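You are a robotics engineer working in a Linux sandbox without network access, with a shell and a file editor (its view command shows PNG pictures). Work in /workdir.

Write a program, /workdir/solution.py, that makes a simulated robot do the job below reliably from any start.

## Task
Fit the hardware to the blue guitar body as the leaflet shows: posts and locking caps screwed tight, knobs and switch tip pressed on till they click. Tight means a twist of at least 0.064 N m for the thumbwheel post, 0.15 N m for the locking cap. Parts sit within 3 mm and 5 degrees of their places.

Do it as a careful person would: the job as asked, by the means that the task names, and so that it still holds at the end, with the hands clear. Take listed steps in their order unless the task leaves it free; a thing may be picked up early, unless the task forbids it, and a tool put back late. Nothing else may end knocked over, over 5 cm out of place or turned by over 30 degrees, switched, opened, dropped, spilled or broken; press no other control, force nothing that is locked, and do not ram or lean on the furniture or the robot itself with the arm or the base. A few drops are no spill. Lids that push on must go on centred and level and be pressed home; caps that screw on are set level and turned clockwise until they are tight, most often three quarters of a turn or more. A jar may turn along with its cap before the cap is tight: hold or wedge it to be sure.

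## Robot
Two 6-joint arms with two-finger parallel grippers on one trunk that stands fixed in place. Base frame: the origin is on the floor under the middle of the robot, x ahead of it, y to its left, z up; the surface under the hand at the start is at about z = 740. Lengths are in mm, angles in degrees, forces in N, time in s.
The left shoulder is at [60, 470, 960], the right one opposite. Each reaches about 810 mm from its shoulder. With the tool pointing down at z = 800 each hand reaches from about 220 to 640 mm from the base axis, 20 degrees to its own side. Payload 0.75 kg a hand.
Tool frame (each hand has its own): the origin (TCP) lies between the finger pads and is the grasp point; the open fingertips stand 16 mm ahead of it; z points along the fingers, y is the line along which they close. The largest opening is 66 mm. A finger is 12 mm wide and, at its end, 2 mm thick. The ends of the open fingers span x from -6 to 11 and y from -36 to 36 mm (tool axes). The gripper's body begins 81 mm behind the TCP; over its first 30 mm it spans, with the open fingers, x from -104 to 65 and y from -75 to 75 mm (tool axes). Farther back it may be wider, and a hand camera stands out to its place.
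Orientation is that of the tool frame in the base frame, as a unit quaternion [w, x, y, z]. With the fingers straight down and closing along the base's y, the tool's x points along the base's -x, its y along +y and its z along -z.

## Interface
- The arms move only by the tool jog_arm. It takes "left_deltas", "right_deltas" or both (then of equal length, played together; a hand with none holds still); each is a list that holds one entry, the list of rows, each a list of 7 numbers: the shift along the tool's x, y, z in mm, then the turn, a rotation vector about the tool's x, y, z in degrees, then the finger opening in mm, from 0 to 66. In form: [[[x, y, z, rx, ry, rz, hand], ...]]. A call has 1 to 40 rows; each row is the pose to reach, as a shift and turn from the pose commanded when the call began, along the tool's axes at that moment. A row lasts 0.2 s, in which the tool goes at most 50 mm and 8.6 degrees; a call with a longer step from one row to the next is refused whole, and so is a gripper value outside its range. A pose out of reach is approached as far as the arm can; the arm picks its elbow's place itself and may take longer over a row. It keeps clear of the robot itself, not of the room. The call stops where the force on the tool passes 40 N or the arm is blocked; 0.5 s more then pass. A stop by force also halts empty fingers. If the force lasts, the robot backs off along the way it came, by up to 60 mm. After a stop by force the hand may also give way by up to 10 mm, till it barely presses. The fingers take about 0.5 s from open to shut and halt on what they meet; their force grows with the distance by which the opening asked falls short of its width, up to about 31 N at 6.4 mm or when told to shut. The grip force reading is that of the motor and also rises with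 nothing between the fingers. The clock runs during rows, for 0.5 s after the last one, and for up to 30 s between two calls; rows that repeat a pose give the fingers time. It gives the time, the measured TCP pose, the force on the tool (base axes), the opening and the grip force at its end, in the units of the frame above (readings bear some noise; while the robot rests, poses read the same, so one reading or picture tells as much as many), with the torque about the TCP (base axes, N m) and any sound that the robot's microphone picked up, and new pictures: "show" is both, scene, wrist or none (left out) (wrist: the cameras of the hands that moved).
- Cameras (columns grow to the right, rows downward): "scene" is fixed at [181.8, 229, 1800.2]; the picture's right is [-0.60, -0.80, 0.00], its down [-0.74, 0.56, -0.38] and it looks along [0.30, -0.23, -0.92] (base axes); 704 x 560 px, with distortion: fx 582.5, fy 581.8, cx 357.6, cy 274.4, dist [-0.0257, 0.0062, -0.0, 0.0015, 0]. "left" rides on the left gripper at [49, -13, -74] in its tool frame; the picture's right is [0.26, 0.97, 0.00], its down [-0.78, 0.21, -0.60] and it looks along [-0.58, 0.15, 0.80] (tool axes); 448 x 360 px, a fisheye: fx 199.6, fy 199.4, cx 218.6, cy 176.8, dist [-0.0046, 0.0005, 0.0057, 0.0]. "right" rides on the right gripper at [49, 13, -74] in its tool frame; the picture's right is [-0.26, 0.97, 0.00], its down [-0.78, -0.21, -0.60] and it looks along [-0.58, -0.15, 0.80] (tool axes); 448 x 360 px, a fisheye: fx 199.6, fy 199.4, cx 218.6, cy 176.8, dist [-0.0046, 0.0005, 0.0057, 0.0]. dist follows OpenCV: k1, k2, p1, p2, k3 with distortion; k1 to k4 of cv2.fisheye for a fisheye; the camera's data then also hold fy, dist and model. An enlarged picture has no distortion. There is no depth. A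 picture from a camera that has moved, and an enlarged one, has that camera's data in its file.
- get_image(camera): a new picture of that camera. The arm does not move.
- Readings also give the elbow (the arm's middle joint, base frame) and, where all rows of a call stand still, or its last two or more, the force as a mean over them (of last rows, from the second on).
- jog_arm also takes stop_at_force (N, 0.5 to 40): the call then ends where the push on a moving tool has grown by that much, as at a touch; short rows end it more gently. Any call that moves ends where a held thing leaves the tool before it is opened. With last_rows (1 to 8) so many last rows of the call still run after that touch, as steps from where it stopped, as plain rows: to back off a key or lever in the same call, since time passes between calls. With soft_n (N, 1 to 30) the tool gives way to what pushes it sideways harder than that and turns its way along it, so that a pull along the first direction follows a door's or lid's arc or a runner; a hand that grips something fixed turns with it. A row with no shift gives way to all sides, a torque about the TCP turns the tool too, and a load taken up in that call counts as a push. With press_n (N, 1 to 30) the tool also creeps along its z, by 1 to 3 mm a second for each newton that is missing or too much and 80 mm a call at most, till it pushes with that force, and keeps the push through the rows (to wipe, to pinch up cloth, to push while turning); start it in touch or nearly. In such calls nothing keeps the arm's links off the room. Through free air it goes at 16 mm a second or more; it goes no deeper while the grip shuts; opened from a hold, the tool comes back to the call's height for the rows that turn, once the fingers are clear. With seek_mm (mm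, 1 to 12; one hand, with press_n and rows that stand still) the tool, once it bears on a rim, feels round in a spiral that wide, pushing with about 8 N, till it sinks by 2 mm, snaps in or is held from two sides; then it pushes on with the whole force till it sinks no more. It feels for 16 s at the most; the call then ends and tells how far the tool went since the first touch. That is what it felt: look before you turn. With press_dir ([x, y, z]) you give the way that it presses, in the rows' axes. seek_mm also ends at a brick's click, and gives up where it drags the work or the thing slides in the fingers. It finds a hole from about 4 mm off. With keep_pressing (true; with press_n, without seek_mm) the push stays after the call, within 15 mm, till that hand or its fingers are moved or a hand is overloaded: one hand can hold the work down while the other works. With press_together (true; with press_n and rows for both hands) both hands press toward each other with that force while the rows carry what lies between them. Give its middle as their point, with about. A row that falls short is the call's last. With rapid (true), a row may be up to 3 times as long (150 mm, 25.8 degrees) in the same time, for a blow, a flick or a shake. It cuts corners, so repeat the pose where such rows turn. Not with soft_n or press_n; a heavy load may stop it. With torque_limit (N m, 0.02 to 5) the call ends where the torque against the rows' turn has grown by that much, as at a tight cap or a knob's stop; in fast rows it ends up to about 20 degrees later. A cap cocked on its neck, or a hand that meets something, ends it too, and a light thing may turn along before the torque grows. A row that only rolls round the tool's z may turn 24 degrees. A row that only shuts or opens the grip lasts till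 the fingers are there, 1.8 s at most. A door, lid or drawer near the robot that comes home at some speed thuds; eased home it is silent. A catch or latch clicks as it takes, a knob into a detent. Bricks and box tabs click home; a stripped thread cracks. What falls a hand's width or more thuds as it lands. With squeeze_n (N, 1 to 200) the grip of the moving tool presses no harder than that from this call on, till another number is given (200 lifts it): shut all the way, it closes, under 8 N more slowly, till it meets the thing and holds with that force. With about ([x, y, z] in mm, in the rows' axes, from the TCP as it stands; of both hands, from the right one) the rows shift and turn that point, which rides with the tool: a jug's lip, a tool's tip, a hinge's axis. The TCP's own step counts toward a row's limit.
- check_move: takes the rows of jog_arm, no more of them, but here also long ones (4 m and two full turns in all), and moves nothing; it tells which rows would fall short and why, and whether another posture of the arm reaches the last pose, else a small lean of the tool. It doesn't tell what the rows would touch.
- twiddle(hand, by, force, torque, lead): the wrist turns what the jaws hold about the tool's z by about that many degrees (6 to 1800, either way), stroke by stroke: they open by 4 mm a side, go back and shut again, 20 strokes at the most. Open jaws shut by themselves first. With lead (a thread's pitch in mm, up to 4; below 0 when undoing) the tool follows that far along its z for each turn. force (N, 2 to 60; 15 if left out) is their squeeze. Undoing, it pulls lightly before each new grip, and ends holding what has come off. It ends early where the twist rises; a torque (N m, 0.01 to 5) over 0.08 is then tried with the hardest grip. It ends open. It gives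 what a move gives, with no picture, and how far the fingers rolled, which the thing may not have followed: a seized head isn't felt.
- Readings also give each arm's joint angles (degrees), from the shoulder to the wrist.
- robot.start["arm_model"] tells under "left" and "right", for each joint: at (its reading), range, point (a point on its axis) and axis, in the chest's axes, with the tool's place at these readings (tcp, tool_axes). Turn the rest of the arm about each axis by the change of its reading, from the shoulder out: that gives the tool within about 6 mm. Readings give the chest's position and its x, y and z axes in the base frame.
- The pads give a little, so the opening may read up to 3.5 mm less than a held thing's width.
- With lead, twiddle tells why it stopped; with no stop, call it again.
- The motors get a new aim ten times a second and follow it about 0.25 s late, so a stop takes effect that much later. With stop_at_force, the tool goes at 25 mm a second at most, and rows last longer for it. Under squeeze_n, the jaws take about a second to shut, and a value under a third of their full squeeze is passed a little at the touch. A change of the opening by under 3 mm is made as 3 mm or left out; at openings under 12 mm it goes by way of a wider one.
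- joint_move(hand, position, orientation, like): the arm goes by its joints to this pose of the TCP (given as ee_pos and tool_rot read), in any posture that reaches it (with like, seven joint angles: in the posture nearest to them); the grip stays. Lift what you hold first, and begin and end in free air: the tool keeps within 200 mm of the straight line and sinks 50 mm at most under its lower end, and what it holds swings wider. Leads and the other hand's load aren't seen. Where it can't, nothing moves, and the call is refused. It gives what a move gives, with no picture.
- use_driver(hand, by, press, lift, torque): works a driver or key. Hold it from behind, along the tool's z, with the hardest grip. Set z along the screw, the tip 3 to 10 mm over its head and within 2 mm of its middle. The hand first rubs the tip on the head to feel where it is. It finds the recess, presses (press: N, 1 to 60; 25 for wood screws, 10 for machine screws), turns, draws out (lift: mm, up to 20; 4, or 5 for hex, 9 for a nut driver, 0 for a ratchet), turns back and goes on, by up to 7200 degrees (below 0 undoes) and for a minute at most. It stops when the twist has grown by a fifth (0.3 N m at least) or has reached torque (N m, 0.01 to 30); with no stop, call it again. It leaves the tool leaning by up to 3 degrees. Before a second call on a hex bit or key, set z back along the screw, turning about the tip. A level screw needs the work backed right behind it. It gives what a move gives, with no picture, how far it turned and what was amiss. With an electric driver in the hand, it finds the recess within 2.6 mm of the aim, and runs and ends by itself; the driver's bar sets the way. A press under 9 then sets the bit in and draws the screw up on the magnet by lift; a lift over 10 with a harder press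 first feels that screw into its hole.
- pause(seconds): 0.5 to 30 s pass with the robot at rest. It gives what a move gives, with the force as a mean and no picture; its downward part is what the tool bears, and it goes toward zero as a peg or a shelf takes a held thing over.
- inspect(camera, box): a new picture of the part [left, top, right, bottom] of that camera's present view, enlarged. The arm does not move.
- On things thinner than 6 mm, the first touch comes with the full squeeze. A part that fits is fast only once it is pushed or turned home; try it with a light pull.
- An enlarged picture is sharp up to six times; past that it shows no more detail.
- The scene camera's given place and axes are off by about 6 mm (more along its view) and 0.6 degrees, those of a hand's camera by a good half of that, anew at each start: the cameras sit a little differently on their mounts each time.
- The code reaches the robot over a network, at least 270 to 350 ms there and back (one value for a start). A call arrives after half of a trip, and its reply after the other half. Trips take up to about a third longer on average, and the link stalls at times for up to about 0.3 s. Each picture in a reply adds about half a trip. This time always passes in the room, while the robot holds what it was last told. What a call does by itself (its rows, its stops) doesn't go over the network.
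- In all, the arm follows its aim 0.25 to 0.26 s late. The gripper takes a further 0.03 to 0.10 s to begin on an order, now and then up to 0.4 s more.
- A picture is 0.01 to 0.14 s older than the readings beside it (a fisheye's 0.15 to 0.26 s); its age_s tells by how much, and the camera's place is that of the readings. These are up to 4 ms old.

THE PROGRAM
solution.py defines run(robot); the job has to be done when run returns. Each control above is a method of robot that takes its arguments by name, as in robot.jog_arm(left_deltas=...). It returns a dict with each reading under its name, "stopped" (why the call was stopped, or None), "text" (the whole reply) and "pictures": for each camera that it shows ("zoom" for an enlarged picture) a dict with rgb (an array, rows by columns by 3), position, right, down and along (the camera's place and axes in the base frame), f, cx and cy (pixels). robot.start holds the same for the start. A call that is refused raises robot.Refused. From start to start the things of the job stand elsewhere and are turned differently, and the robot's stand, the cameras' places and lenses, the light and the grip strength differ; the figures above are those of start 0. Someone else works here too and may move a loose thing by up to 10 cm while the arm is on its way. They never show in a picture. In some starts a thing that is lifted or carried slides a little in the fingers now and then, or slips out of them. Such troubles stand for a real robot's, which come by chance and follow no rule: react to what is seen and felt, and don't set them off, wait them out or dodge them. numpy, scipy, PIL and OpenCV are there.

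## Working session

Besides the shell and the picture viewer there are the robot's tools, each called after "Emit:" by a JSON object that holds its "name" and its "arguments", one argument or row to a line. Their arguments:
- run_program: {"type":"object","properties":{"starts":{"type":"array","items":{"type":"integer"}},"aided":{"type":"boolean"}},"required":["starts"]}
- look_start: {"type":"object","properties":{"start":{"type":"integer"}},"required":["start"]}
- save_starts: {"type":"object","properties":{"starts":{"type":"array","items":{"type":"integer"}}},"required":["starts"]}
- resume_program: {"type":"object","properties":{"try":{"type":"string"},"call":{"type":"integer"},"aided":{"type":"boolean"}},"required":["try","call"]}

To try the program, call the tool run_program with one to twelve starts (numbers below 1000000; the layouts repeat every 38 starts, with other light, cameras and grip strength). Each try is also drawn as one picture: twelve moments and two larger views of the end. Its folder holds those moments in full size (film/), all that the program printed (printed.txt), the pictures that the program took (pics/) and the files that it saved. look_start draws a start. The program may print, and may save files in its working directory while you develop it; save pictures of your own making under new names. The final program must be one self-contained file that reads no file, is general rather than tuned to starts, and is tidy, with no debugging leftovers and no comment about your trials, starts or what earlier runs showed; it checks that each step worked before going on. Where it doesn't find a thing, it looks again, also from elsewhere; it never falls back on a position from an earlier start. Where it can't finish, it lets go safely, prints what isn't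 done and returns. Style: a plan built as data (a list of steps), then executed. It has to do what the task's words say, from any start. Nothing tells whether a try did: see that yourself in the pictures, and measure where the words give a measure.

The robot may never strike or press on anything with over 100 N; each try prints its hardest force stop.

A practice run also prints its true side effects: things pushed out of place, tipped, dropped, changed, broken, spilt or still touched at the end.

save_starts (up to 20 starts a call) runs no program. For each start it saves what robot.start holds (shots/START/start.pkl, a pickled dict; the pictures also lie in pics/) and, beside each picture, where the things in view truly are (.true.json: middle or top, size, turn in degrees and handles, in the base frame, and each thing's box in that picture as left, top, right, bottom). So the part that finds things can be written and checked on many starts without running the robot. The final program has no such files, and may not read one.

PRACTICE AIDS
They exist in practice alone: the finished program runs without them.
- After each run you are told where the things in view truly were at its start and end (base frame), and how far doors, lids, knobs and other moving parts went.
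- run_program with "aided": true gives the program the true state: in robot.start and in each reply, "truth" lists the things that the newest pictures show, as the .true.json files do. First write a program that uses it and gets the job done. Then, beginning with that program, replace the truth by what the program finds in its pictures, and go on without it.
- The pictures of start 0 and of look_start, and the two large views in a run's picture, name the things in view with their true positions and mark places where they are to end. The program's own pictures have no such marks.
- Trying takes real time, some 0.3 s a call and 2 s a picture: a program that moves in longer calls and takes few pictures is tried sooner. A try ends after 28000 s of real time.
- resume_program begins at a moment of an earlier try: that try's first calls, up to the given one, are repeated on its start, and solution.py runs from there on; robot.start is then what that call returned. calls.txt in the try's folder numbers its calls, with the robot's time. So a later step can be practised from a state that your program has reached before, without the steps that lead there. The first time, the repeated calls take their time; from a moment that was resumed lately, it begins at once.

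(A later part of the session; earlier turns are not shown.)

```bash
cd /workdir; cat s/h_bench.py s/i_plan.py
```

```text
class Bench:
    """What is known of the things on the bench."""

    def __init__(self):
        self.loose, self.fitted = [], []
        self.leaflet, self.leaflet_width = pose((190, 0, 0)), 1.8
        self.platform = -240

    def screens(self, without=None):
        """What may hide the body's landmarks from a camera."""
        return [(part.kind.screen, part.pose, 1) for part in self.fitted if part.kind.shape is not without]

    def note(self, parts):
        """Add loose parts, in place of those that were thought to lie there."""
        def displaces(part, other):
            if part.kind.resembles(other.kind):
                return norm(middle_of(other) - middle_of(part)) < 7
            back = inverse(part.pose)
            return other.kind.radius < part.kind.radius and part.kind.screen.hides(
                apply(back, [middle_of(other)]), apply(back, middle_of(other) - 99 * Z), 1)[0]

        for part in parts:
            self.loose = [other for other in self.loose if not displaces(part, other)] + [part]

    def mate(self, part=None):
        """Note the one part that is on its place but not yet fitted, or that there is none."""
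        self.loose = [other for other in self.loose if not other.mated] + [part] * (part is not None)
        return part

    def of_kind(self, kind):
        return [part for part in self.loose if part.kind is kind]

    def forget(self, part):
        self.loose = [other for other in self.loose if other is not part]

    def solids(self, heeded=lambda part: True):
        return FITTINGS + [apply(part.pose, piece) for part in self.loose + self.fitted if heeded(part)
                           for piece in part.kind.pieces]

    def obstacles(self, without=None):
        relief = Relief(GROUND.heights)
        for solid in self.solids(lambda part: part is not without):
            relief.add(solid)
        for back in range(-4, 145, 4):
            half = 212 * self.leaflet_width + 6
            relief.add(apply(self.leaflet, oblong(90, half, TABLE + 1.8 * (back + 8), (back + 90, 0))))
        relief.add(oblong(200, 700, 45, (self.platform - 200, 0)))
        relief.add(oblong(700, 50, 600, (0, WALL - 50)))
        return Obstacles(relief)


class Obstacles:
    """Tells how much room a gripper has."""

    def __init__(self, relief):
        self.relief, self.near, self.wary, self.wide = relief, *(relief.widened(margin) for margin in (1, 3, 9))

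    def clearance(self, relief, tools, points):
        points = np.swapaxes(tools[..., :3, :3].astype(np.float32) @ points.T.astype(np.float32)
                             + tools[..., :3, 3:].astype(np.float32), -1, -2)
        return (points[..., 2] - relief.at(points)).min(axis=-1)

    def tightness(self, tools, opening):
        """How tight it is around the gripper at each pose; infinite if it touches something."""
        fingers = finger_points(opening)
        least = np.minimum(self.clearance(self.near, tools, fingers), self.clearance(self.wide, tools, HOUSING) - 3)
        costs = 0.6 * ramp(least, 2, 0.4) + (self.clearance(self.wary, tools, fingers) < 0) + (least < 0.4) * (6 - 2 * least)
        return np.where(least > -1.5, costs, np.inf)

    def headroom(self, tools, opening, load=np.zeros((0, 3))):
        """How high the gripper and its load are over everything near them."""
        return self.clearance(self.wide, tools, np.vstack([finger_points(opening)[::2], HOUSING, load]))

    def in_sight(self, eyes, point):
        """Whether nothing rises into the lines from a point to the eyes."""
        lines = point + unit(eyes - point)[..., None, :] * np.geomspace(22, 250, 24)[:, None]
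        return (lines[..., 2] > self.wary.at(lines)).all(axis=-1)


# ------------------------------------------------------------------ planning

Grasps = namedtuple('Grasps', 'tools widths costs')          # tool poses in the part's frame
Transfer = namedtuple('Transfer', 'hand grasp width opening source target final')
GAP = 3.0            # between a part and each open finger
SET_DOWN_COST = 4.0
SKEWS = list(itertools.product((0, 10, -10, 20, -20, 30, -30), (0, 8, -8, 16, -16)))      # yaw, roll
TILTS = [turn(45 * X), turn(60 * Y)]        # a part that is let go at such a tilt falls upright


def opening_for(width):
    """The opening with which the fingers pass a width. They cannot stop at a narrower one than 12 mm."""
    return np.clip(width + 2 * GAP, 12.4, 66)


@functools.cache
def grasps_of(kind):
    """Every way to pinch a part, with a cost that grows as the pads cover less of it."""
    tools, widths, costs, surface = [], [], [], Shape(kind.pieces, spacing=2).points
    for axis, width, half, low, high, offset, toll in kind.grips:
        up = X if axis[2] else Z
        along, middle = np.cross(axis, up), axis * offset + up * (low + high) / 2
        face = np.array([a * along + z * up for a in np.arange(-half, half + 0.1) if abs(a) < 12
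                         for z in np.arange(low + 0.25, high, 0.5)])
        fingers, covers = gripper_shape(opening_for(width)), []
        for lean, side in itertools.product(np.arange(0, 360, 7.5), (1, -1)):
            ahead = turn(axis * lean) @ -up
            rotation = np.c_[np.cross(side * axis, ahead), side * axis, ahead]
            for depth, shift in itertools.product((-3, -1.5, 0, 1.5, 3, 5), (-2, 0, 2)):
                tips = middle + depth * ahead + shift * rotation[:, 0]
                across, behind = abs((tips - face) @ rotation[:, 0]), (tips - face) @ ahead
                cover = (ramp(behind, 0.3, 2.5) * ramp(behind, 14, 6) * ramp(across, 6.5, 3)).sum()
                tools.append(pose(tips - rotation @ PINCH, rotation))
                clear = not fingers.contains(apply(inverse(tools[-1]), surface), 1.2).any()
                covers.append(clear * cover * (1 - 0.03 * abs(shift)))
        widths += [width] * len(covers)
        shares = np.array(covers) / max(covers)
        costs += [*np.where(shares > 0.3, 2 * (1 - shares) + toll, np.inf)]
    good = np.isfinite(costs)
    return Grasps(np.array(tools)[good], np.array(widths)[good], np.array(costs)[good])


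def lies_round(kind, place):
    """Whether a round part lies on its side."""
    return kind.round and abs(place[2, 2]) < np.cos(np.radians(35))


def alike(kind, place):
    """The poses in which a part lies just as it does in this one."""
    if lies_round(kind, place):
        side = unit(np.cross(Z, place[:3, 2]))
        place = pose(place[:3, 3], np.c_[np.cross(side, place[:3, 2]), side, place[:3, 2]])
    step = 15 if kind.round and not lies_round(kind, place) else 180
    return [place @ pose(rotation=turn(Z * angle)) for angle in range(0, 360, step)]


def nearest_alike(kind, place, other):
    """Of the poses in which a part looks the same, the one nearest to another."""
    relative = place[:3, :3].T @ other[:3, :3]
    angle = np.degrees(np.arctan2(relative[1, 0] - relative[0, 1], relative[0, 0] + relative[1, 1]))
    return place @ pose(rotation=turn(Z * (angle if kind.round else 180 * round(angle / 180))))


class Station:
    """A place where a part lies or could be put, and what each hand's grasps cost there.

    skews: turns by which the fingers may meet the part askew; it gives way as they shut.
    watched: whether the hand's camera needs a good view of it.
    slack: how much farther than usual the tool may lean.
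    """

    def __init__(self, kind, place, hands, grasps, toll=0.0, skews=((0, 0),), watched=False, slack=0):
        middle, rolls = apply(place, kind.middle), lies_round(kind, place)
        axis = 1.75 * Z if rolls else X
        self.places = np.array([moved_about(other @ moved_about(np.eye(4), kind.middle, np.r_[0, 0, 0, axis * roll]),
                                            middle, np.r_[0, 0, 0, Z * yaw])
                                for other in alike(kind, place) for yaw, roll in skews])
        askew = np.resize(np.abs(skews) @ [1 / 15, 0 if rolls else 1 / 6], len(self.places))[:, None]
        self.grasps, self.checked = grasps, False
        self.openings = opening_for(grasps.widths + 6 * np.ceil(askew).clip(0, 2))
        tools = self.places[:, None] @ grasps.tools
        lean = np.degrees(np.arccos(np.clip(-tools[..., 2, 2], -1, 1)))
        self.usable = (lean < 60 + slack) & (abs(tools[..., 2, 1]) < 0.5 + slack / 100)
        self.tools = tools[self.usable]
        self.costs = np.full((len(hands), *lean.shape), np.inf)
        for costs, hand in zip(self.costs, hands):
            joints, strain = hand.model.strain(self.tools)
            twist = np.nan_to_num(abs(joints[:, [3, 5]])).sum(axis=1)
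            slant = np.degrees(np.arccos(unit((self.tools @ hand.model.mount)[:, :3, 3] - place[:3, 3])[:, 2]))
            costs[self.usable] = (toll + strain + (lean[self.usable] / 60) ** 2 + twist / 600
                                  + 0.3 * ramp(slant, 45, 80) + 1.4 * watched * ramp(slant, 25, 80))
        self.costs += askew * (1 if kind.large else 3)

    def check(self, obstacles):
        """Add what the surroundings cost. This is slow, so it is done only for promising stations."""
        openings = self.openings[self.usable]
        reached, added = np.isfinite(self.costs[:, self.usable]).any(axis=0), np.zeros(len(openings))
        for opening in set(openings):
            chosen = np.flatnonzero(reached & (openings == opening))
            for batch in np.array_split(chosen, len(chosen) // 1000 + 1):
                added[batch] = obstacles.tightness(self.tools[batch], opening)
        self.costs[:, self.usable] += added
        self.checked = True
        return self

    def best(self, hand_number=0, grasp_number=0):
        """The part's pose and the fingers' opening that suit a hand and a grasp best."""
        number = self.costs[hand_number, :, grasp_number].argmin()
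        return self.places[number], self.openings[number, grasp_number]


def resting_stations(kind, rests, obstacles, hands, grasps, slack=0):
    """Roomy places to set a part down, on the mat or the body: handy ones for each hand, and some for all."""
    grid = np.mgrid[-170:170:8, -430:430:8].reshape(2, -1).T
    stations = []
    for level, toll in ((MAT, 0), (0, 1.5)):
        bare = (abs(obstacles.relief.heights - level) < 0.01) & ((BODY_FACE.heights == 0) | (level == MAT))
        room = Relief(cv2.distanceTransform(bare.astype(np.uint8), cv2.DIST_L2, 3))
        points = grid[room.at(grid) > 10]
        ranges = np.array([norm(points - hand.model.shoulder[:2, 3], axis=1) for hand in hands])
        for rest in rests:
            for heading in kind.headings(rest, 30):
                outline = apply(kind.resting(rest, heading, np.zeros(2), 0), kind.shape.points[::7])[:, :2]
                spare = room.at(points[:, None] + outline).min(axis=1)
                for reach in [*abs(ranges - 420)] * (level == MAT) + [ranges.max(axis=0)] * 2:
                    costs = np.where(spare > 5, reach / 50 + 4 * ramp(spare, 45, 5), np.inf)
                    if np.isfinite(costs).any():
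                        best = costs.argmin()
                        stations.append(Station(kind, kind.resting(rest, heading, points[best], level), hands, grasps,
                                                toll / 2 + ramp(spare[best], 30, 5), slack=slack))
                        spare[norm(points - points[best], axis=1) < 50] = 0
    return stations


def cheapest_route(source, stops, targets):
    """The stations on the cheapest way from the source to any target, and the first leg's hand and grasp."""
    stations, ends = [source, *stops, *targets], 1 + len(stops)
    costs = np.array([(station.costs.min(axis=1) + station.grasps.costs / 2).ravel() for station in stations])
    remaining = np.full(len(stations), np.inf)
    for _ in range(5):
        remaining[0], remaining[ends:] = np.inf, 0
        onward = costs + remaining[:, None]
        totals = costs + onward.min(axis=0)
        choices = totals.argmin(axis=1)
        remaining, following = totals.min(axis=1) + SET_DOWN_COST, onward.argmin(axis=0)[choices]
    route = [following[0]] if np.isfinite(remaining[0]) else []
    while route and route[-1] < ends and len(route) < 6:
        route.append(following[route[-1]])
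    return [stations[index] for index in route], divmod(choices[0], len(source.grasps.costs))


def first_transfer(source, stops, targets, hands, obstacles, final):
    """The first leg of the cheapest route that the surroundings allow, if there is one."""
    route, leg = cheapest_route(source, stops, targets)
    while unchecked := [station for station in route if not station.checked]:
        for station in unchecked:
            station.check(obstacles)
        route, leg = cheapest_route(source, stops, targets)
    if not route:
        return None
    place, opening = source.best(*leg)
    return Transfer(hands[leg[0]], source.grasps.tools[leg[1]], source.grasps.widths[leg[1]], opening, place,
                    route[0].best(*leg)[0], final and len(route) == 1)


def plan(part, goal, hands, obstacles):
    """The first of the transfers that take a part to its goal, by way of set-downs if need be. None if there are none."""
    kind, grasps = part.kind, grasps_of(part.kind)
    source = Station(kind, part.pose, hands, grasps).check(obstacles)
    if (source.costs.min(axis=1) + grasps.costs).min() > 6:
        source = Station(kind, part.pose, hands, grasps, skews=SKEWS).check(obstacles)
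    target = Station(kind, goal, hands, grasps, watched=True).check(obstacles)
    direct = (source.costs.min(axis=1) + target.costs.min(axis=1) + grasps.costs).min()
    roundabout = direct > source.costs.min() + target.costs.min() + SET_DOWN_COST
    stops = resting_stations(kind, kind.steady_rests, obstacles, hands, grasps) if roundabout else []
    transfer = first_transfer(source, stops, [target], hands, obstacles, True)
    if transfer is None and part.pose[2, 2] < 0.5 and kind.large:
        stops = resting_stations(kind, [part.pose[:3, :3]], obstacles, hands, grasps)
        tilted = resting_stations(kind, TILTS, obstacles, hands, grasps, slack=25)
        transfer = first_transfer(source, stops, tilted, hands, obstacles, False)
    return transfer


def best_stroke(kind, place, hands, obstacles):
    """A hand, and the tool poses along which it turns a round part clockwise about its axis the farthest."""
    grip, leans = kind.grips[0], np.arange(-45, 46, 5)
    grasps = np.array([pose((4 * sine, 0, 0.75 * grip.low + 0.25 * grip.high + 5 * abs(sine)), pointing(0, lean)) @ pose(-PINCH)
                       for lean, sine in zip(leans, np.sin(np.radians(leans)))])
    tools = place @ np.array([pose(rotation=turn(-Z * angle)) for angle in range(0, 360, 5)]) @ grasps[:, None]
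    roomy, choices = obstacles.tightness(tools, opening_for(grip.width)) < 6, []
    for hand in hands:
        joints, strain = hand.model.strain(tools)
        onward = roomy & np.isfinite(strain) & (abs(np.roll(joints, -1, axis=1) - joints) < 20).all(axis=2)
        lengths = np.zeros(onward.shape, int)
        for _ in range(37):
            lengths = onward * (1 + np.roll(lengths, -1, axis=1))
        scores = np.log(lengths + 0.1) - (leans[:, None] / 55) ** 2
        grasp, first = np.unravel_index(scores.argmax(), scores.shape)
        choices.append((scores.max(), hand, np.roll(tools[grasp], -first, axis=0)[:lengths[grasp, first]]))
    _, hand, stroke = max(choices, key=lambda choice: choice[0])
    if len(stroke) < 5:
        raise Trouble('no hand can turn it')
    return hand, stroke


def best_press(point, hands, obstacles, idle):
    """A hand, and the most upright tool pose at which its shut fingertips rest on a point."""
    tools, choices = np.tile(np.eye(4), (len(STANCES), 1, 1)), []
    edges = PINCH - X * 20 * STANCES[:, 2, :1].clip(-0.2, 0.2)
    tools[:, :3, :3], tools[:, :3, 3] = STANCES, point - np.einsum('nij,nj->ni', STANCES, edges)
    costs = obstacles.tightness(tools, 0) + 30 * (1 + STANCES[:, 2, 2])
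    for hand in hands:
        joints, strain = hand.model.strain(tools)
        totals = costs + strain + (hand in idle) + np.nan_to_num(abs(joints - hand.joints)).max(axis=1) / 120
        choices.append((totals.min(), len(choices), hand, tools[totals.argmin()]))
    cost, _, hand, tool = min(choices)
    if np.isinf(cost):
        raise Trouble('no hand can press on it')
    return hand, tool
```

```bash
cd /workdir; cat s/j_look.py s/c_catalogue.py
```

```text
# ------------------------------------------------------------------- looking

SIGHT = unit((-0.15, 0, 1))        # a line of sight that passes the fingers, in the tool's frame
STANCES = np.array([pointing(heading, lean) for heading in range(0, 360, 15) for lean in range(-42, 60, 10)])
CALIBRATION_POSES = [(60, 150, 0, 0), (70, 95, 80, 10), (20, 110, 150, -25), (90, 135, -75, 15), (30, 95, -140, -30),
                     (150, 110, 0, 35), (120, 185, 0, -20), (10, 85, 20, 40)]     # back, up, heading, lean
SURVEY_POINTS = [(x, y) for y in (335, -345) for x in (-115, 25, 165)]
INNER_POINTS = [(0, 110), (0, -100), (-150, 0), (170, 0), (-130, 170), (170, 170), (-130, -180), (170, -180)]
OUTER_POINTS = [(x, side * y) for side in (1, -1) for x, y in ((280, 230), (280, 410), (90, 490), (-100, 490))]
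HUNTING_GROUNDS = SURVEY_POINTS + INNER_POINTS + OUTER_POINTS
NOOKS = np.array([(0, 0, 12), (0, -88, 12), (0, 70, 12), (0, -157, -10)], float)      # where a survey sees too little


class Lookout:
    """Moves the hands about the bench and looks at it."""

    def __init__(self, robot):
        self.bench, self.hands = Bench(), [Hand(robot, side) for side in SIDES]
        self.bench.platform = 190 + self.hands[0].model.shoulder[0, 3] - 60
        self.out, self.looks = list(self.hands), []

    def idle(self):
        return [hand for hand in self.hands if hand not in self.out]

    def park(self, hand):
        self.out.remove(hand)
        self.carry(hand, hand.model.shoulder @ Hand.HOME)

    def travel(self, hand, tool, **options):
        """Take a hand to a pose. The other hand withdraws first."""
        for other in [other for other in self.out if other is not hand]:
            self.park(other)
        self.out = [hand]
        self.carry(hand, tool, **options)

    def carry(self, hand, tool, **options):
        """Move a hand over the bench; after a stop, higher and more slowly. It opens only where there is room."""
        if options.get('opening', 0) > hand.opening:
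            room = self.bench.obstacles().headroom(hand.tool, options['opening'])
            if room < 3:
                hand.move(*hand.line_to(lifted(hand.tool, min(6 - room, 40))), speed=0.6)
        for speed, margin in ((1, 12), (0.5, 30), (0.3, 60)):
            if hand.move(*self.way(hand, tool, max(hand.width, options.get('opening', 0)), margin), speed=speed, **options):
                return
        raise Trouble(f'the {hand.side} arm is held up on its way')

    def way(self, hand, tool, opening, margin):
        """Joint waypoints on the lowest level at which the gripper and its load pass over everything."""
        obstacles, start, goal = self.bench.obstacles(), hand.tool, hand.within_reach(tool)
        load = apply(hand.hold.seat, hand.hold.kind.shape.points[::12]) if hand.hold else np.zeros((0, 3))
        for level in np.r_[-100, np.arange(-20, 260, 20)]:
            ends = [hand.within_reach(raised(end, max(level - end[2, 3], 0))) for end in (start, tool)]
            between = np.linspace(*ends, int(abs(ends[1] - ends[0]).max() / 1.5) + 2) + hand.model.bend(goal)
            tools = hand.model.shoulder @ np.array([forward(joints) for joints in between])
            away = np.min([norm(tools[:, :2, 3] - end[:2, 3], axis=1) + 60 * norm(tools[:, :3, :2] - end[:3, :2], axis=(1, 2))
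                           for end in (start, tool)], axis=0) > 6
            if (obstacles.headroom(tools[away], opening, load) > margin).all():
                break
        return [joints for joints, end in zip(ends, (start, tool)) if level > end[2, 3]] + [goal]

    def prepare(self):
        """Calibrate both hands, find the leaflet and take stock of the parts."""
        left, right = self.hands
        views = self.calibrate(right)
        left.model.errors[left.model.SHIFT] = right.model.errors[right.model.SHIFT]
        views += self.calibrate(left)
        self.bench.platform = 130 + left.model.shoulder[0, 3]
        leaflet, score = find_leaflet(views)
        if score > 0.6:
            self.bench.leaflet, self.bench.leaflet_width = leaflet, 1
        for point in SURVEY_POINTS:
            self.survey(point)

    def calibrate(self, hand):
        """Learn where the hand truly is from pictures of the body and of its own fingers."""
        model, views = hand.model, []
        for back, height, heading, lean in CALIBRATION_POSES:
            outward = unit(-model.shoulder[:3, 3] * [1, 1, 0])
            tool = pose(Z * height - outward * back, pointing(bearing(outward) - heading * SIDES[hand.side], lean))
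            joints = hand.within_reach(tool)
            if (joints < JOINT_RANGE[0]).any() or (joints > JOINT_RANGE[1]).any():
                continue
            self.travel(hand, tool, show='wrist', opening=66)
            view, place = hand.view_of(hand.reply['pictures'][hand.side], []), np.eye(4)
            if len(views) < 3:
                view.use(blueness(view.rgb) * 100)
                place = fit([view], BODY, find_body(view)[0], [30, 30, 10, 5, 5, 5], 30).pose
                view.use(view.rgb)
            found = fit([view], BODY, place, [30, 30, 10, 5, 5, 5], 8)
            if found.score > 0.45 and found.seen > 25:
                model.note(view.joints, inverse(view.camera) @ found.pose, model.weigh(found, view.eye, model.PLAY))
                model.solve()
                views.append(view)
        if len(views) < 5:
            raise Trouble(f'the {hand.side} camera does not find the guitar body')
        self.find_fingers(hand)
        for view in views:
            view.camera, view.screens = model.camera(view.joints), [(gripper_shape(66), model.tool(view.joints), 3)]
        hand.tint = tint_of(views)
        for view in views:
            view.tint = hand.tint
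        return views

    def find_fingers(self, hand):
        hand.grip(24)
        view = hand.zoom(apply(hand.tool, ball(PINCH - 8 * Z, 24)), detail=10)
        view.camera, view.screens = hand.model.mount, []
        spread = np.diag([0.1, 0.1, 0.6, 0.15, 0.15, 0.4]) ** 2
        spread[:3, :3] += hand.model.covariance[hand.model.MOUNT, hand.model.MOUNT][:3, :3]
        found = fit([view], fingertips(hand.width), np.eye(4), 4 * spread, 20)
        if found.score > 0.4:
            play = np.r_[0.1, 0.1, 0.6, 0.3, 0.3, 0.5]
            hand.model.note(None, inverse(view.camera) @ found.pose, hand.model.weigh(found, view.eye, play))
            hand.model.solve()

    def look_at(self, point, distance, slant):
        """Bring a hand to where it sees a point, from another direction than in earlier looks."""
        obstacles, choices, sights = self.bench.obstacles(), [], STANCES @ SIGHT
        stale = sum(4 * ramp(norm(sights - sight, axis=1), 0.7, 0.2) for at, sight in self.looks if norm(at - point) < 60)
        for hand, further in itertools.product(self.hands, (1, 1.3, 1.7)):
            tools, eyes = np.tile(np.eye(4), (len(STANCES), 1, 1)), point - distance * further * sights
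            tools[:, :3, :3], tools[:, :3, 3] = STANCES, eyes - STANCES @ hand.model.mount[:3, 3]
            joints, costs = hand.model.strain(tools)
            costs += (abs(np.degrees(np.arccos(-sights[:, 2])) - slant) / 20 + 4 * (further - 1) + 2 * (hand not in self.out)
                      + np.nan_to_num(abs(joints - hand.joints)).max(axis=1) / 60 + 5 * ~obstacles.in_sight(eyes, point))
            costs = np.where(obstacles.headroom(tools, 66) > 12, costs + stale, np.inf)
            choices.append((costs.min(), len(choices), hand, tools[costs.argmin()]))
        cost, _, hand, tool = min(choices)
        if np.isinf(cost):
            raise Trouble('no camera can get near')
        self.travel(hand, tool, opening=66)
        self.looks.append((point, tool[:3, :3] @ SIGHT))
        return hand

    def picture(self, hand, point, radius, kind=None):
        """A classified view of a point's surroundings from where the hand is, for all parts or for one kind."""
        view = hand.zoom(ball(point, radius), [(LEAFLET_SHAPE, self.bench.leaflet, 8)])
        if kind is None:
            classify(view, self.bench.solids())
        else:
            single_out(view, kind, self.bench.solids(lambda part: kind.shares_hue(part.kind)))
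        return view

    def survey(self, point):
        """Look over the surroundings of a point, and take note of the parts that were not known. Gives the view."""
        point = np.array([*point[:2], GROUND.at(point)], float)
        hand = self.look_at(point, 250, 22)
        wide = self.picture(hand, point, 135)
        tried = [middle_of(part) for part in self.bench.loose if not part.kind.large]
        hide(wide, self.bench.solids(), 4)
        large = find_parts([wide], large=True)
        self.bench.note(large)
        for part in large:
            with contextlib.suppress(Trouble):
                self.look_again(hand, part)
        while spots := [spot for pixel, size, _, whole in patches(wide) for spot in [wide.on_level(pixel, MAT + 5)]
                        if (whole or size < 30) and size < 60 and all(norm(spot - other) > 12 for other in tried)
                        and angle_between(wide.eye - spot, Z) < 50]:
            tried.append(spots[0])
            self.bench.note(find_parts([self.picture(hand, spots[0], 40), wide], large=False))
        return wide

    def look_again(self, hand, part):
        """Bring what is known of a loose part up to date. Gives it as it lies now, and the view.

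        The better it was seen before, the better another pose has to match to take its place.
        """
        kind, middle = part.kind, middle_of(part)
        self.bench.forget(part)
        view = self.picture(hand, middle, kind.radius + 18, kind if part.studied else None)
        if part.studied:
            found = fit([view], kind.shape, part.pose, [1.5, 1.5, 1, 2, 2, 3], reach_for(kind, part.pose, view))
            best = rated(kind, found, [view])._replace(studied=True)
        else:
            same = refine(kind, part.pose, [view])
            other = best_of(search(rival, [view], view.project(middle), 10) for rival in KINDS if kind.resembles(rival))
            best = other if other.score > max(same.score, (same.score + part.score) / 2) + 0.06 else same
        seen = best.score > (0.3 if part.studied else 0.45)
        self.bench.note([best] * int(seen))
        if not seen or best.kind is not kind:
            raise Trouble('it is not where it was')
        return best, view

    def study(self, kind, point, reach):
        """Look closely, from two sides, for a part in any pose; it may lie on or against something.

        Takes note of the best match of that kind or of one like it, and gives it if it is good.
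        """
        hand = self.look_at(point, 125 + 1.5 * kind.radius, 10)
        first = self.picture(hand, point, kind.radius + reach, kind)
        guesses = loose_guesses(kind, first, point, reach)
        if not guesses or guesses[0].score < 0.35:
            return None
        point = middle_of(guesses[0])
        views = [first, self.picture(self.look_at(point, 125 + 1.5 * kind.radius, 35), point, kind.radius + 25, kind)]
        own = triangulated(guesses, views)
        others = [triangulated(loose_guesses(rival, first, middle_of(own), 8), views) for rival in kind.rivals()]
        best = best_of([own, *filter(None, others)])
        if best.score < 0.47:
            return None
        self.bench.note([best])
        return best

    def suspects(self, kind, view, point):
        """What may yet be a part of a kind around a surveyed point: weak matches, doubtful rivals and nooks."""
        weak = [match_patch(kind, [view], *patch[:3]) for patch in patches(view)]
        weak = sorted([part for part in weak if part.score > 0.3], key=lambda part: -part.score)[:2]
        doubtful = [part for part in self.bench.loose if part.kind in kind.rivals() and part.score < 0.62]
        nooks = [Found(kind, pose(nook - kind.middle), 0) for nook in NOOKS]
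        return weak + [part for part in doubtful + nooks if norm(middle_of(part)[:2] - point[:2]) < 105]

    def hunt(self, kind, points, afresh=False):
        """Look around one point after another until one more part of a kind is known, and studied.

        afresh: whether to forget first what was thought to lie there.
        """
        known, tried = self.bench.of_kind(kind), []
        for point in np.array(points, float):
            self.bench.loose = [part for part in self.bench.loose if not afresh or norm(middle_of(part)[:2] - point[:2]) > 70]
            with contextlib.suppress(Trouble):
                view = self.survey(point)
                new = [part for part in self.bench.of_kind(kind) if not any(part is other for other in known)]
                for suspect in new + [part for part in self.suspects(kind, view, point)
                                      if all(norm(middle_of(part) - other) > 12 for other in tried)]:
                    tried.append(middle_of(suspect))
                    self.bench.forget(suspect)
                    if not self.study(kind, tried[-1], 22 if suspect.score else 50):
                        self.bench.note([suspect] * int(suspect.score > 0.55 or suspect.kind is not kind))
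                    if len(self.bench.of_kind(kind)) > len(known):
                        return


# ----------------------------------------------------------------- catalogue

OUTLINE = np.array([
    (98.7, 177.8), (89.1, 183.2), (74.9, 189.2), (63.2, 192.7), (50.5, 195.3), (39.2, 196.8), (22.7, 197.6),
    (6.3, 197.1), (-4.2, 196.2), (-26.3, 192.0), (-66.3, 180.8), (-97.8, 173.1), (-105.5, 170.5), (-113.7, 166.3),
    (-121.0, 160.9), (-127.0, 154.7), (-133.2, 145.9), (-138.6, 133.8), (-142.1, 121.3), (-144.7, 109.4),
    (-146.6, 90.9), (-146.0, 73.8), (-144.9, 65.8), (-142.0, 51.5), (-136.0, 33.6), (-126.9, 16.0), (-112.5, -3.2),
    (-105.5, -14.8), (-99.8, -27.6), (-96.3, -40.2), (-95.3, -47.5), (-94.9, -56.9), (-96.1, -69.3), (-99.5, -81.8),
    (-108.5, -105.4), (-110.2, -113.8), (-111.6, -124.9), (-111.4, -137.4), (-109.4, -148.8), (-105.6, -157.3),
    (-100.6, -161.8), (-96.7, -163.1), (-91.1, -163.2), (-86.4, -162.0), (-81.3, -159.7), (-76.7, -156.2),
    (-72.5, -152.2), (-63.5, -138.5), (-59.0, -133.2), (-53.9, -130.4), (-48.6, -130.8), (-45.7, -132.5),
    (-41.6, -136.2), (-39.2, -139.7), (-36.8, -144.4), (-34.2, -155.7), (-33.8, -170.5), (-33.1, -177.7),
    (-31.1, -183.6), (-27.8, -189.7), (-26.7, -183.3), (-27.1, -129.0), (-26.2, -125.4), (-24.2, -124.4),
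    (-21.5, -124.2), (24.0, -124.2), (26.5, -125.5), (27.6, -128.0), (27.5, -180.8), (27.2, -185.8), (30.4, -186.8),
    (32.0, -184.6), (34.4, -179.9), (36.5, -164.8), (37.6, -161.1), (40.5, -158.4), (43.9, -158.1), (47.1, -159.3),
    (50.4, -160.9), (55.5, -166.9), (57.4, -170.8), (59.9, -177.1), (64.2, -195.8), (67.6, -201.7), (72.0, -206.2),
    (75.6, -207.9), (79.2, -208.9), (84.0, -209.0), (89.4, -208.0), (93.8, -206.0), (96.9, -203.8), (99.9, -200.7),
    (103.4, -196.5), (108.3, -184.2), (111.7, -169.1), (113.5, -151.7), (113.6, -133.3), (112.2, -116.4),
    (109.1, -98.9), (105.7, -86.9), (99.5, -69.7), (97.0, -60.1), (95.6, -48.7), (95.9, -37.9), (99.3, -24.5),
    (104.4, -12.7), (113.5, 2.2), (127.2, 20.8), (133.2, 32.2), (136.9, 41.0), (141.0, 53.4), (143.8, 65.3),
    (145.5, 77.7), (146.0, 92.3), (144.6, 106.5), (142.1, 118.7), (138.4, 130.7), (133.4, 142.4), (127.1, 152.7),
    (117.8, 163.4), (107.6, 172.0),])
MAT, TABLE, WALL = -44.0, -53.0, -630
CAVITIES = [(0, 0), (0, -88)]
BUSHINGS = [(43, 44), (-43, 44)]
STUDS = [(43, 92), (-43, 92)]
POTS = [(-92, 18), (-108, 72), (-92, 128)]
SWITCH = (78, -144)
POCKETS = (np.arange(6) - 2.5) * 10.5

BODY = Shape([], [np.c_[OUTLINE, np.zeros(len(OUTLINE))]] + [oblong(35.5, 19.5, 0, at) for at in CAVITIES], 4)
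BODY_BLOCK = Shape([block(150, 200, MAT, -0.5)], spacing=100)
NECK_POCKET = block(28, 33, MAT, -16, (0, -157))
MAT_BOARD = block(169, 429, TABLE, MAT, (0, -4))
RACKS = [block(9, 84, MAT, -39.6, (-125, 321)), block(6, 40, MAT, -30, (-14.8, -283.6)),
         lathe((1.5, MAT), (1.5, -35.5), at=(-134.5, -257), sides=8)]
BUSHING = Shape([], [circle(6.5, 0.15), circle(2.7, 0.15)], 0.7)
STUD = Shape([lathe((7, 0), (7, 2)), lathe((2.8, 2), (2.8, 21.8), (2.2, 22.6))])
POT = Shape([lathe((2.9, 2.8), (2.9, 14.6), (2.2, 15.4))], spacing=0.7)
LEVER = Shape([lathe((16, 0), (16, 0.8)), lathe((6.9, 0.8), (6.9, 4.3)), lathe((1.7, 4.3), (1.7, 15))])
CAVITY = Shape([], [oblong(35.5, 19.5, 0)], 2)
LANDMARKS = joined((BODY, 0, [(0, 0)]), (BUSHING, 0, BUSHINGS), (STUD, 0, STUDS), (POT, 0, POTS), (LEVER, 0, [SWITCH]),
                   spacing=3)


GOLD, LIGHT, DARK, CHROME, PART = range(5)      # colour classes; PART is any of them

# A way to pinch a part: the closing axis, the width, the faces' half length and heights,
# how far along that axis their middle lies, and how much it is to be avoided.
Grip = namedtuple('Grip', 'axis width half low high offset toll', defaults=[0, 0])


class Kind:
    """A sort of part. Its origin is the middle of its underside, and x runs along it.

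    paint: its colour, or pairs of a colour and a coarse convex piece.
    rests: the turns from upright in which it may be set down; odd_rests: others in which it may be found.
    """

    def __init__(self, name, solids, paint, rests, grips, outlines=(), odd_rests=()):
        self.name, self.grips = name, [Grip(*grip) for grip in grips]
        self.colours, self.pieces = zip(*paint) if isinstance(paint, list) else ((paint,) * len(solids), solids)
        self.corners = np.vstack(self.pieces)
        self.middle = Z * self.corners[:, 2].max() / 2
        self.radius = norm(self.corners - self.middle, axis=1).max()
        self.round, self.large = self.grips[0].half == 0, self.radius > 30
        self.shape = Shape(solids, outlines, max(self.radius / 20, 0.5))
        self.screen = Shape(self.pieces, spacing=100)
        self.steady_rests = [turn(rest) for rest in rests]
        self.rests = self.steady_rests + [turn(rest) for rest in odd_rests]

    def resting(self, rest, heading, at, level):
        """Its pose when it lies on a level with its middle over a point."""
        rotation = turn(Z * heading) @ rest
        return pose(np.r_[at[:2] - (rotation @ self.middle)[:2], level - (self.corners @ rotation[2]).min()], rotation)

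    def headings(self, rest, step):
        """The headings, a step apart, at which it looks different."""
        standing = abs(rest[2, 2]) > 0.99
        return [0] if standing and self.round else np.arange(0, 180 if standing else 360, step)

    def turns(self):
        """Turns spread evenly over all the ways in which it may lie or lean."""
        rests = [turn(Y * tilt) @ turn(Z * side) for tilt in np.arange(0, 181, 22.5)
                 for sides in [1 if self.round else max(round(6 * np.sin(np.radians(tilt))) // 2 * 2, 1)]
                 for side in np.arange(sides) * 180 / sides]
        return [turn(Z * heading) @ rest for rest in rests for heading in self.headings(rest, 10 if self.large else 20)]

    def resembles(self, other):
        return 0.5 < other.radius / self.radius < 2

    def shares_hue(self, other):
        return (GOLD in self.colours) == (GOLD in other.colours)

    def rivals(self):
        """The other kinds that may be taken for this one."""
        return [other for other in KINDS
                if other is not self and self.resembles(other) and set(self.colours) & set(other.colours)]


def pickup(name, colour):
    bobbins = [block(35, 9.45, 23.3, 26.1, (0, y), 9.44) for y in (9.45, -9.45)]
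    poles = [circle(2.35, 26.9, ((k - 2.5) * 10.1, y), 12) for k in range(6) for y in (9.45, -9.45)]
    return Kind(name, [block(35, 19, 0, 2.5), block(34.3, 18.5, 2.5, 23.3, radius=7), *bobbins],
                [(DARK, block(34.2, 18.9, 0, 23.3, radius=7)), (colour, block(35, 18.9, 23.3, 26.1, radius=9.4))],
                [0 * Y], [(Y, 38, 25, 14, 26), (Z, 26.5, 12, -6, 6, 13.3, 3)], poles)


RING_BARS = [block(4.7, 23.5, 0, 7, (x, 0)) for x in (40.3, -40.3)] + [block(45, 2, 0, 7, (0, y)) for y in (21.5, -21.5)]
WHEEL = lathe((10.25, 9.8), (10.9, 10.8), (10.9, 14.9), (10.25, 15.9))
STEMS = [lathe((1.73, 0), (2.37, 0.8), (2.37, 9.8), sides=20), lathe((2, 15.9), (2, 25.9), (1.13, 27.05), sides=20)]

BLACK_PICKUP, CREAM_PICKUP = pickup('black pickup', DARK), pickup('cream pickup', LIGHT)
RING = Kind('pickup ring', [block(45, 23.5, 0, 7, radius=3)], [(LIGHT, bar) for bar in RING_BARS],
            [0 * Y], [(Y, 47, 40, 0, 7), (X, 9.4, 15, 0, 7, 40.3, 1)], [oblong(35.6, 19.55, 7)])
POST = Kind('thumbwheel post', [WHEEL] + STEMS * 3,         # the stems count threefold: they tell its ends apart
            [(CHROME, lathe((radius, low), (radius, high), sides=sides))
             for radius, low, high, sides in ((2.3, 0, 9.8, 8), (11, 10.1, 15.6, 20), (2, 15.9, 27, 8))],
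            [90 * Y, 47 * Y], [(Y, 22, 0, 10, 15.6), (Y, 4, 0, 19, 26, 0, 5), (Z, 6.1, 4, 5, 10.5, 12.85, 3)],
            odd_rests=[131 * Y])
BRIDGE = Kind('bridge', [block(51, 7.9, 0, 5.7, radius=6.9), block(34.5, 8, 5.7, 11.8, radius=1)], CHROME,
              [0 * Y], [(Y, 16, 33, 0, 12), (Z, 11.8, 8, -6, 6, 5.9, 3)],
              [oblong(4.25, 3.4, 11.8, (x, 0)) for x in POCKETS] + [circle(2.5, 5.7, (x, 0), 16) for x in (43, -43)])
SADDLE = Kind('saddle', [np.vstack([block(3.95, 3.2, 0, 11.3), oblong(3.85, 0.65, 13.9)])], GOLD,
              [0 * Y, 90 * X, 90 * Y], [(Y, 6.4, 4, 3, 11.3), (X, 8, 3, 3, 12), (Z, 13.9, 1, -4, 4, 6.95, 3)])
TAILPIECE = Kind('tailpiece', [block(53, 8.8, 0, 12.8, radius=7.9)], CHROME,
                 [0 * Y], [(Y, 17.6, 42, 0, 12), (Z, 12.8, 8, -6, 6, 6.4, 3)],
                 [circle(3.9, 12.8, (x, 0), 16) for x in (43, -43)])
CAP = Kind('locking cap', [lathe((10.1, 0), (10.1, 10.6), (9, 11.9))], [(GOLD, lathe((10.1, 0), (10.1, 11.9), sides=20))],
           [0 * Y, 90 * Y], [(Y, 20, 0, 0, 10.5), (Z, 11.9, 6, -6, 6, 5.95, 3)],
           [circle(3.3, 0, sides=16)[::-1]], odd_rests=[180 * Y])
KNOB = Kind('knob', [lathe((12.4, 0), (11.9, 15.5), (10.5, 17))],
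            [(DARK, lathe((12.4, 0), (11.7, 16.8), sides=20)), (CHROME, lathe((8.1, 16.8), (8.1, 17), sides=12))],
            [0 * Y, 88 * Y], [(Y, 24.4, 0, 0, 15), (Z, 17, 7, -7, 7, 8.5, 3)],
            [circle(8.1, 17.05), circle(4.2, 0, sides=16)[::-1]], odd_rests=[180 * Y])
TIP = Kind('switch tip', [lathe((4.1, 0), (5.05, 13.3), (4.1, 17.9))],
           [(GOLD, lathe((4.1, 0), (5.05, 13.3), (4.1, 17.9), sides=12))],
           [86 * Y, 0 * Y], [(Y, 10, 0, 5, 15), (Z, 17.9, 3, -3, 3, 8.95, 3)],
           [circle(2.75, 0, sides=16)[::-1]], odd_rests=[180 * Y])
KINDS = [BLACK_PICKUP, CREAM_PICKUP, RING, POST, BRIDGE, SADDLE, TAILPIECE, CAP, KNOB, TIP]
```

```bash
cd /workdir; cat s/a_geometry.py s/b_shapes.py s/d_view.py
```

```text
"""Fits the hardware to the guitar body.

All poses are 4 x 4 matrices in the guitar's frame: the origin is the middle of the
bridge pickup's cavity on the body's top, z points up and the neck lies toward -y.
Lengths are in mm, angles in degrees.
"""
import contextlib
import functools
import itertools
from collections import namedtuple

import cv2
import numpy as np
from scipy.optimize import least_squares
from scipy.spatial import ConvexHull
from scipy.spatial.transform import Rotation


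class Trouble(Exception):
    """A step did not work out."""


# ------------------------------------------------------------------ geometry

X, Y, Z = np.eye(3)
norm = np.linalg.norm


def unit(v):
    return np.asarray(v, float) / (norm(v, axis=-1, keepdims=True) + 1e-12)


def turn(vector):
    """The rotation matrix of a rotation vector."""
    return cv2.Rodrigues(np.radians(np.asarray(vector, float)))[0]


def turn_of(matrix):
    """The rotation vector of a rotation or pose matrix."""
    return Rotation.from_matrix(matrix[:3, :3]).as_rotvec(degrees=True)


def pose(place=(0, 0, 0), rotation=np.eye(3)):
    matrix = np.eye(4)
    matrix[:3, :3], matrix[:3, 3] = rotation, place
    return matrix


def inverse(matrix):
    return pose(-matrix[:3, :3].T @ matrix[:3, 3], matrix[:3, :3].T)


def apply(matrix, points):
    return np.asarray(points, float) @ matrix[:3, :3].T + matrix[:3, 3]


def moved(matrix, change):
    """A pose shifted by change[:3] and turned about its own origin by change[3:]."""
    return pose(matrix[:3, 3] + change[:3], turn(change[3:]) @ matrix[:3, :3])


def moved_about(matrix, point, change):
    """A pose turned about a point by change[3:], and shifted by change[:3]."""
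    return moved(pose(point), change) @ pose(-point) @ matrix


def change_to(goal, matrix):
    """The change that moves a pose to the goal."""
    return np.r_[goal[:3, 3] - matrix[:3, 3], turn_of(goal[:3, :3] @ matrix[:3, :3].T)]


def raised(matrix, height):
    return pose(Z * height) @ matrix


def spread_about(pivot, place, deviations):
    """The covariance of a pose that may shift along, and turn about, the axes of a pivot."""
    lever = np.kron(np.eye(2), pivot[:3, :3])
    lever[:3, 3:] = np.radians(np.cross(pivot[:3, :3].T, place[:3, 3] - pivot[:3, 3])).T
    return lever @ np.diag(np.square(deviations)) @ lever.T


def ball(point, radius):
    return point + radius * np.vstack([np.eye(3), -np.eye(3)])


def ramp(values, start, end):
    return np.clip((values - start) / (end - start), 0, 1)


def angle_between(a, b):
    return np.degrees(np.arccos(np.clip(unit(a) @ unit(b), -1, 1)))


def bearing(vector):
    return np.degrees(np.arctan2(vector[1], vector[0]))


# -------------------------------------------------------------------- shapes

def circle(radius, z, at=(0, 0), sides=32):
    angles = np.arange(sides) * 2 * np.pi / sides
    return np.c_[at[0] + radius * np.cos(angles), at[1] + radius * np.sin(angles), np.full(sides, float(z))]


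def oblong(half_x, half_y, z, at=(0, 0), radius=0.0):
    """The outline of a level rectangle with rounded corners."""
    arc = np.radians(np.linspace(0, 90, 6 if radius else 1))
    points = [(sx * (half_x - radius) + radius * np.cos(a + k * np.pi / 2),
               sy * (half_y - radius) + radius * np.sin(a + k * np.pi / 2))
              for k, (sx, sy) in enumerate(((1, 1), (-1, 1), (-1, -1), (1, -1))) for a in arc]
    return np.c_[np.add(points, at), np.full(len(points), float(z))]


def lathe(*profile, at=(0, 0), sides=32):
    """A round solid, from pairs of radius and height."""
    return np.vstack([circle(radius, z, at, sides) for radius, z in profile])


def block(half_x, half_y, bottom, top, at=(0, 0), radius=0.0):
    return np.vstack([oblong(half_x, half_y, z, at, radius) for z in (bottom, top)])


class Shape:
    """Convex solids, and closed outlines that face the way their points wind."""

    def __init__(self, solids, outlines=(), spacing=1.0):
        self.solids, self.outlines, self.planes, edges = [], outlines, [], []
        for points in solids:
            hull = ConvexHull(points)
            self.solids.append(points[hull.vertices])
            self.planes.append(np.unique(hull.equations.round(5) + 0.0, axis=0))
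            normals = hull.equations[:, :3]
            for face, (corners, neighbours) in enumerate(zip(hull.simplices, hull.neighbors)):
                edges += [(*points[np.delete(corners, k)], normals[face], normals[other])
                          for k, other in enumerate(neighbours)
                          if other > face and normals[face] @ normals[other] < 0.99999]
        for points in outlines:
            following = np.roll(points, -1, axis=0)
            facing = unit(np.cross(points, following).sum(axis=0))
            edges += [(a, b, facing, facing) for a, b in zip(points, following)]
        samples = []
        for a, b, left, right in edges:
            count = int(norm(b - a) / spacing + 0.999)
            samples += [(a + (b - a) * (k + 0.5) / count, (b - a) / count, left, right) for k in range(count)]
        self.points, self.steps, self.left, self.right = np.array(samples).transpose(1, 0, 2)
        self.sharp = (self.left * self.right).sum(axis=1) < np.cos(np.radians(35))
        self.sharp |= (self.left == self.right).all(axis=1)
        self.radius = norm(self.points, axis=1).max()

    def contains(self, points, margin=0.0):
        """Which of the points lie in the solids, grown by the margin."""
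        return np.any([(points @ planes[:, :3].T + planes[:, 3] < margin).all(axis=1) for planes in self.planes], axis=0)

    def hides(self, points, eye, margin=-0.15):
        """Which of the points the solids, grown by the margin, hide from the eye."""
        hidden = np.zeros(len(points), bool)
        for planes in self.planes:
            outside = points @ planes[:, :3].T + planes[:, 3] - margin
            rate = (eye - points) @ planes[:, :3].T
            crossing = -outside / np.where(abs(rate) < 1e-9, 1e-9, rate)
            enter = np.where(rate < 0, crossing, 0).max(axis=1)
            leave = np.where(rate >= 0, crossing, 1).min(axis=1)
            hidden |= np.maximum(enter, 0) < np.minimum(leave, 1)
        return hidden

    def cast(self, eye, rays):
        """For each ray from the eye, the solid that it meets first (-1 for none) and the normal there."""
        nearest, solids, normals = np.full(len(rays), np.inf), np.full(len(rays), -1), np.zeros_like(rays)
        for number, planes in enumerate(self.planes):
            rate = planes[:, :3] @ rays.T + 1e-12
            crossing = -(planes[:, :3] @ eye + planes[:, 3])[:, None] / rate
            entries, leave = np.where(rate < 0, crossing, 0), np.where(rate < 0, np.inf, crossing).min(axis=0)
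            hit = np.flatnonzero(entries.max(axis=0) < np.minimum(leave, nearest))
            nearest[hit], solids[hit] = entries[:, hit].max(axis=0), number
            normals[hit] = planes[entries[:, hit].argmax(axis=0), :3]
        return solids, normals

    def visible_edges(self, eye):
        """The edge samples seen from the eye, and whether each lies on a silhouette."""
        sight = eye - self.points
        left, right = (sight * self.left).sum(axis=1) > 0, (sight * self.right).sum(axis=1) > 0
        seen = np.flatnonzero((left != right) | (self.sharp & left & right))
        if len(self.planes) > 1 or self.sharp.all():
            seen = seen[~self.hides(self.points[seen], eye)]
        return seen, (left != right)[seen]



def joined(*groups, spacing=1.0):
    """One shape made of copies of others. Each group is a shape, a height and its places."""
    copies = [(shape, (*at, z)) for shape, z, places in groups for at in places]
    return Shape([solid + shift for shape, shift in copies for solid in shape.solids],
                 [outline + shift for shape, shift in copies for outline in shape.outlines], spacing)

# -------------------------------------------------------------------- vision

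Fit = namedtuple('Fit', 'pose score information seen')
Edges = namedtuple('Edges', 'points pixels normals slopes weights outward')


def shrunk(picture, factor):
    """An enlarged picture at a coarser scale."""
    size = 4 * round(len(picture['rgb']) * min(factor, 1) / 4)
    factor = size / len(picture['rgb'])
    return {**picture, 'rgb': cv2.resize(picture['rgb'], (size, size), interpolation=cv2.INTER_AREA), 'f': picture['f'] * factor,
            'cx': (picture['cx'] + 0.5) * factor - 0.5, 'cy': (picture['cy'] + 0.5) * factor - 0.5}


class View:
    """A picture, the pose of its camera, and the shapes that stand in the way."""

    def __init__(self, picture, camera, screens=(), tint=0.0):
        self.rgb, self.camera, self.screens, self.tint = picture['rgb'], camera, list(screens), tint
        self.focal = np.array([picture['f'], picture.get('fy', picture['f'])])
        self.centre = np.array([picture['cx'], picture['cy']])
        self.fisheye = picture.get('model') == 'fisheye'
        self.bend = np.r_[picture['dist'][::-1], 1] if self.fisheye else None
        self.size = np.array(self.rgb.shape[1::-1])
        self.use(self.rgb)

    def use(self, image):
        """Take the edges from this image."""
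        image = cv2.GaussianBlur(np.atleast_3d(image).astype(np.float32), (0, 0), 0.8)
        self.slope = [cv2.Sobel(image, cv2.CV_32F, *axis, scale=1 / 8) for axis in ((1, 0), (0, 1))]
        self.grain = 1.5 + 3 * np.median(norm(np.dstack(self.slope), axis=2))

    @property
    def eye(self):
        return self.camera[:3, 3]

    def project(self, points):
        local = apply(inverse(self.camera), points)
        side, ahead = local[..., :2], local[..., 2:]
        if self.fisheye:
            angle = np.arctan2(norm(side, axis=-1, keepdims=True), ahead)
            return unit(side) * angle * np.polyval(self.bend, angle ** 2) * self.focal + self.centre
        return side / np.maximum(ahead, 1e-3) * self.focal + self.centre

    def rays(self, pixels):
        side = (np.asarray(pixels, float) - self.centre) / self.focal
        ahead = np.ones_like(side[..., :1])
        if self.fisheye:
            angle = spread = norm(side, axis=-1, keepdims=True)
            for _ in range(4):
                angle = spread / np.polyval(self.bend, angle ** 2)
            side, ahead = unit(side) * np.sin(angle), np.cos(angle)
        return unit(np.concatenate([side, ahead], axis=-1)) @ self.camera[:3, :3].T

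    def on_level(self, pixels, z):
        rays = self.rays(pixels)
        return self.eye + rays * (z - self.eye[2]) / np.minimum(rays[..., 2:], -1e-3)

    def sample(self, image, points):
        """The values of an image of this view at the points."""
        columns, rows = np.clip(self.project(points) + 0.5, 0, self.size - 1).astype(int).T
        return image[rows, columns]

    def shows(self, points, border=3):
        """Which of the points lie in the picture with nothing in front of them."""
        pixels = self.project(points)
        shown = ((pixels > border) & (pixels < self.size - 1 - border)).all(axis=1)
        if self.fisheye:
            shown &= norm(pixels - self.centre, axis=1) < 1.05 * self.focal[0]
        for shape, place, margin in self.screens:
            back = inverse(place)
            shown[shown] = ~shape.hides(apply(back, points[shown]), apply(back, self.eye), margin)
        return shown

    def edges_of(self, shape, place):
        """Where the shape's edges would lie in the picture, and how they move with it."""
        seen, silhouette = shape.visible_edges(apply(inverse(place), self.eye))
        points = apply(place, shape.points[seen])
        shown = self.shows(points)
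        seen, points = seen[shown], points[shown]
        pixels, *shifted = self.project(points + 0.01 * np.eye(4, 3, -1)[:, None])
        rates = np.stack(shifted - pixels, axis=-1) / 0.01
        steps = np.einsum('nij,nj->ni', rates, shape.steps[seen] @ place[:3, :3].T)
        normals = unit(steps[:, ::-1] * [1, -1])
        slopes = np.einsum('ni,nij->nj', normals, rates)
        outward = np.sign((slopes * ((shape.left + shape.right)[seen] @ place[:3, :3].T)).sum(axis=1))
        return Edges(points, pixels, normals, slopes, np.minimum(norm(steps, axis=1) / 4, 1),
                     outward * silhouette[shown])

    def edges_near(self, edges, reach):
        """The offsets and strengths of the picture's edges across each expected one."""
        offsets = np.arange(-np.ceil(reach) - 1, np.ceil(reach) + 2)
        where = (edges.pixels[:, None] + offsets[:, None] * edges.normals[:, None]).astype(np.float32)
        dx, dy = (np.atleast_3d(cv2.remap(slope, where, None, cv2.INTER_LINEAR)) for slope in self.slope)
        nx, ny = edges.normals.T[:, :, None, None]
        across, along = norm(dx * nx + dy * ny, axis=2), norm(dx * ny - dy * nx, axis=2)
        before, here, after = across[:, :-2], across[:, 1:-1], across[:, 2:]
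        peak = (here > before) & (here >= after)
        clean = (np.maximum(here - along[:, 1:-1], 0) / self.grain) ** 2
        shift = 0.5 * (before - after) / np.minimum(before - 2 * here + after, -1e-6)
        return offsets[1:-1] + shift * peak, peak * clean / (1 + clean)


def fit(views, shape, start, spread, reach, expected=None):
    """The pose near the start at which the shape's edges match the pictures best.

    spread: the standard deviations (or covariance) of the pose about the expected one.
    reach: how many pixels off the edges may be at the start.
    """
    expected = start if expected is None else expected
    prior = np.diag([*np.ones(6), 1 / 0.4, shape.radius / 0.3]) ** 2     # also unknown: the blur's width, the exact size
    prior[:6, :6] = np.linalg.inv(np.diag(np.square(spread)) if np.ndim(spread) == 1 else spread)
    place, looks = start, np.zeros(2)
    while True:
        reach = max(reach, 3)
        sampled = [(view, view.edges_of(shape, place)) for view in views]
        sampled = [(edges, *view.edges_near(edges, reach)) for view, edges in sampled if len(edges.points)]
        if not sampled:
            return Fit(place, 0.0, np.zeros((6, 6)), 0.0)
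        edges = Edges(*map(np.concatenate, zip(*[sample[0] for sample in sampled])))
        offsets, strengths = (np.vstack([sample[k] for sample in sampled]) for k in (1, 2))
        rates = np.c_[edges.slopes, np.radians(np.cross(edges.points - place[:3, 3], edges.slopes)), edges.outward,
                      ((edges.points - apply(place, shape.points.mean(axis=0))) * edges.slopes).sum(axis=1)]
        pull = prior @ np.r_[change_to(expected, place), 0, 0]
        change = np.r_[np.zeros(6), looks]
        for width in np.geomspace(reach / 2.2, reach / 4.5, 5):
            match = strengths * np.exp(-0.5 * ((offsets - (rates @ change)[:, None]) / width) ** 2)
            share = match / (match.sum(axis=1, keepdims=True) + 0.15) * edges.weights[:, None] / width ** 2
            information = rates.T @ (rates * share.sum(axis=1, keepdims=True))
            change = np.linalg.solve(information + prior, rates.T @ (share * offsets).sum(axis=1) + pull)
        place, looks = moved(place, change[:6]), change[6:]
        if reach == 3:
            break
        reach /= 1.7
    match = strengths * np.exp(-0.5 * (offsets - (rates @ change)[:, None]) ** 2)
    information = information[:6, :6] - information[:6, 6:] @ np.linalg.solve((information + prior)[6:, 6:], information[6:, :6])
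    return Fit(place, np.average(match.max(axis=1), weights=edges.weights), information, edges.weights.sum())
```

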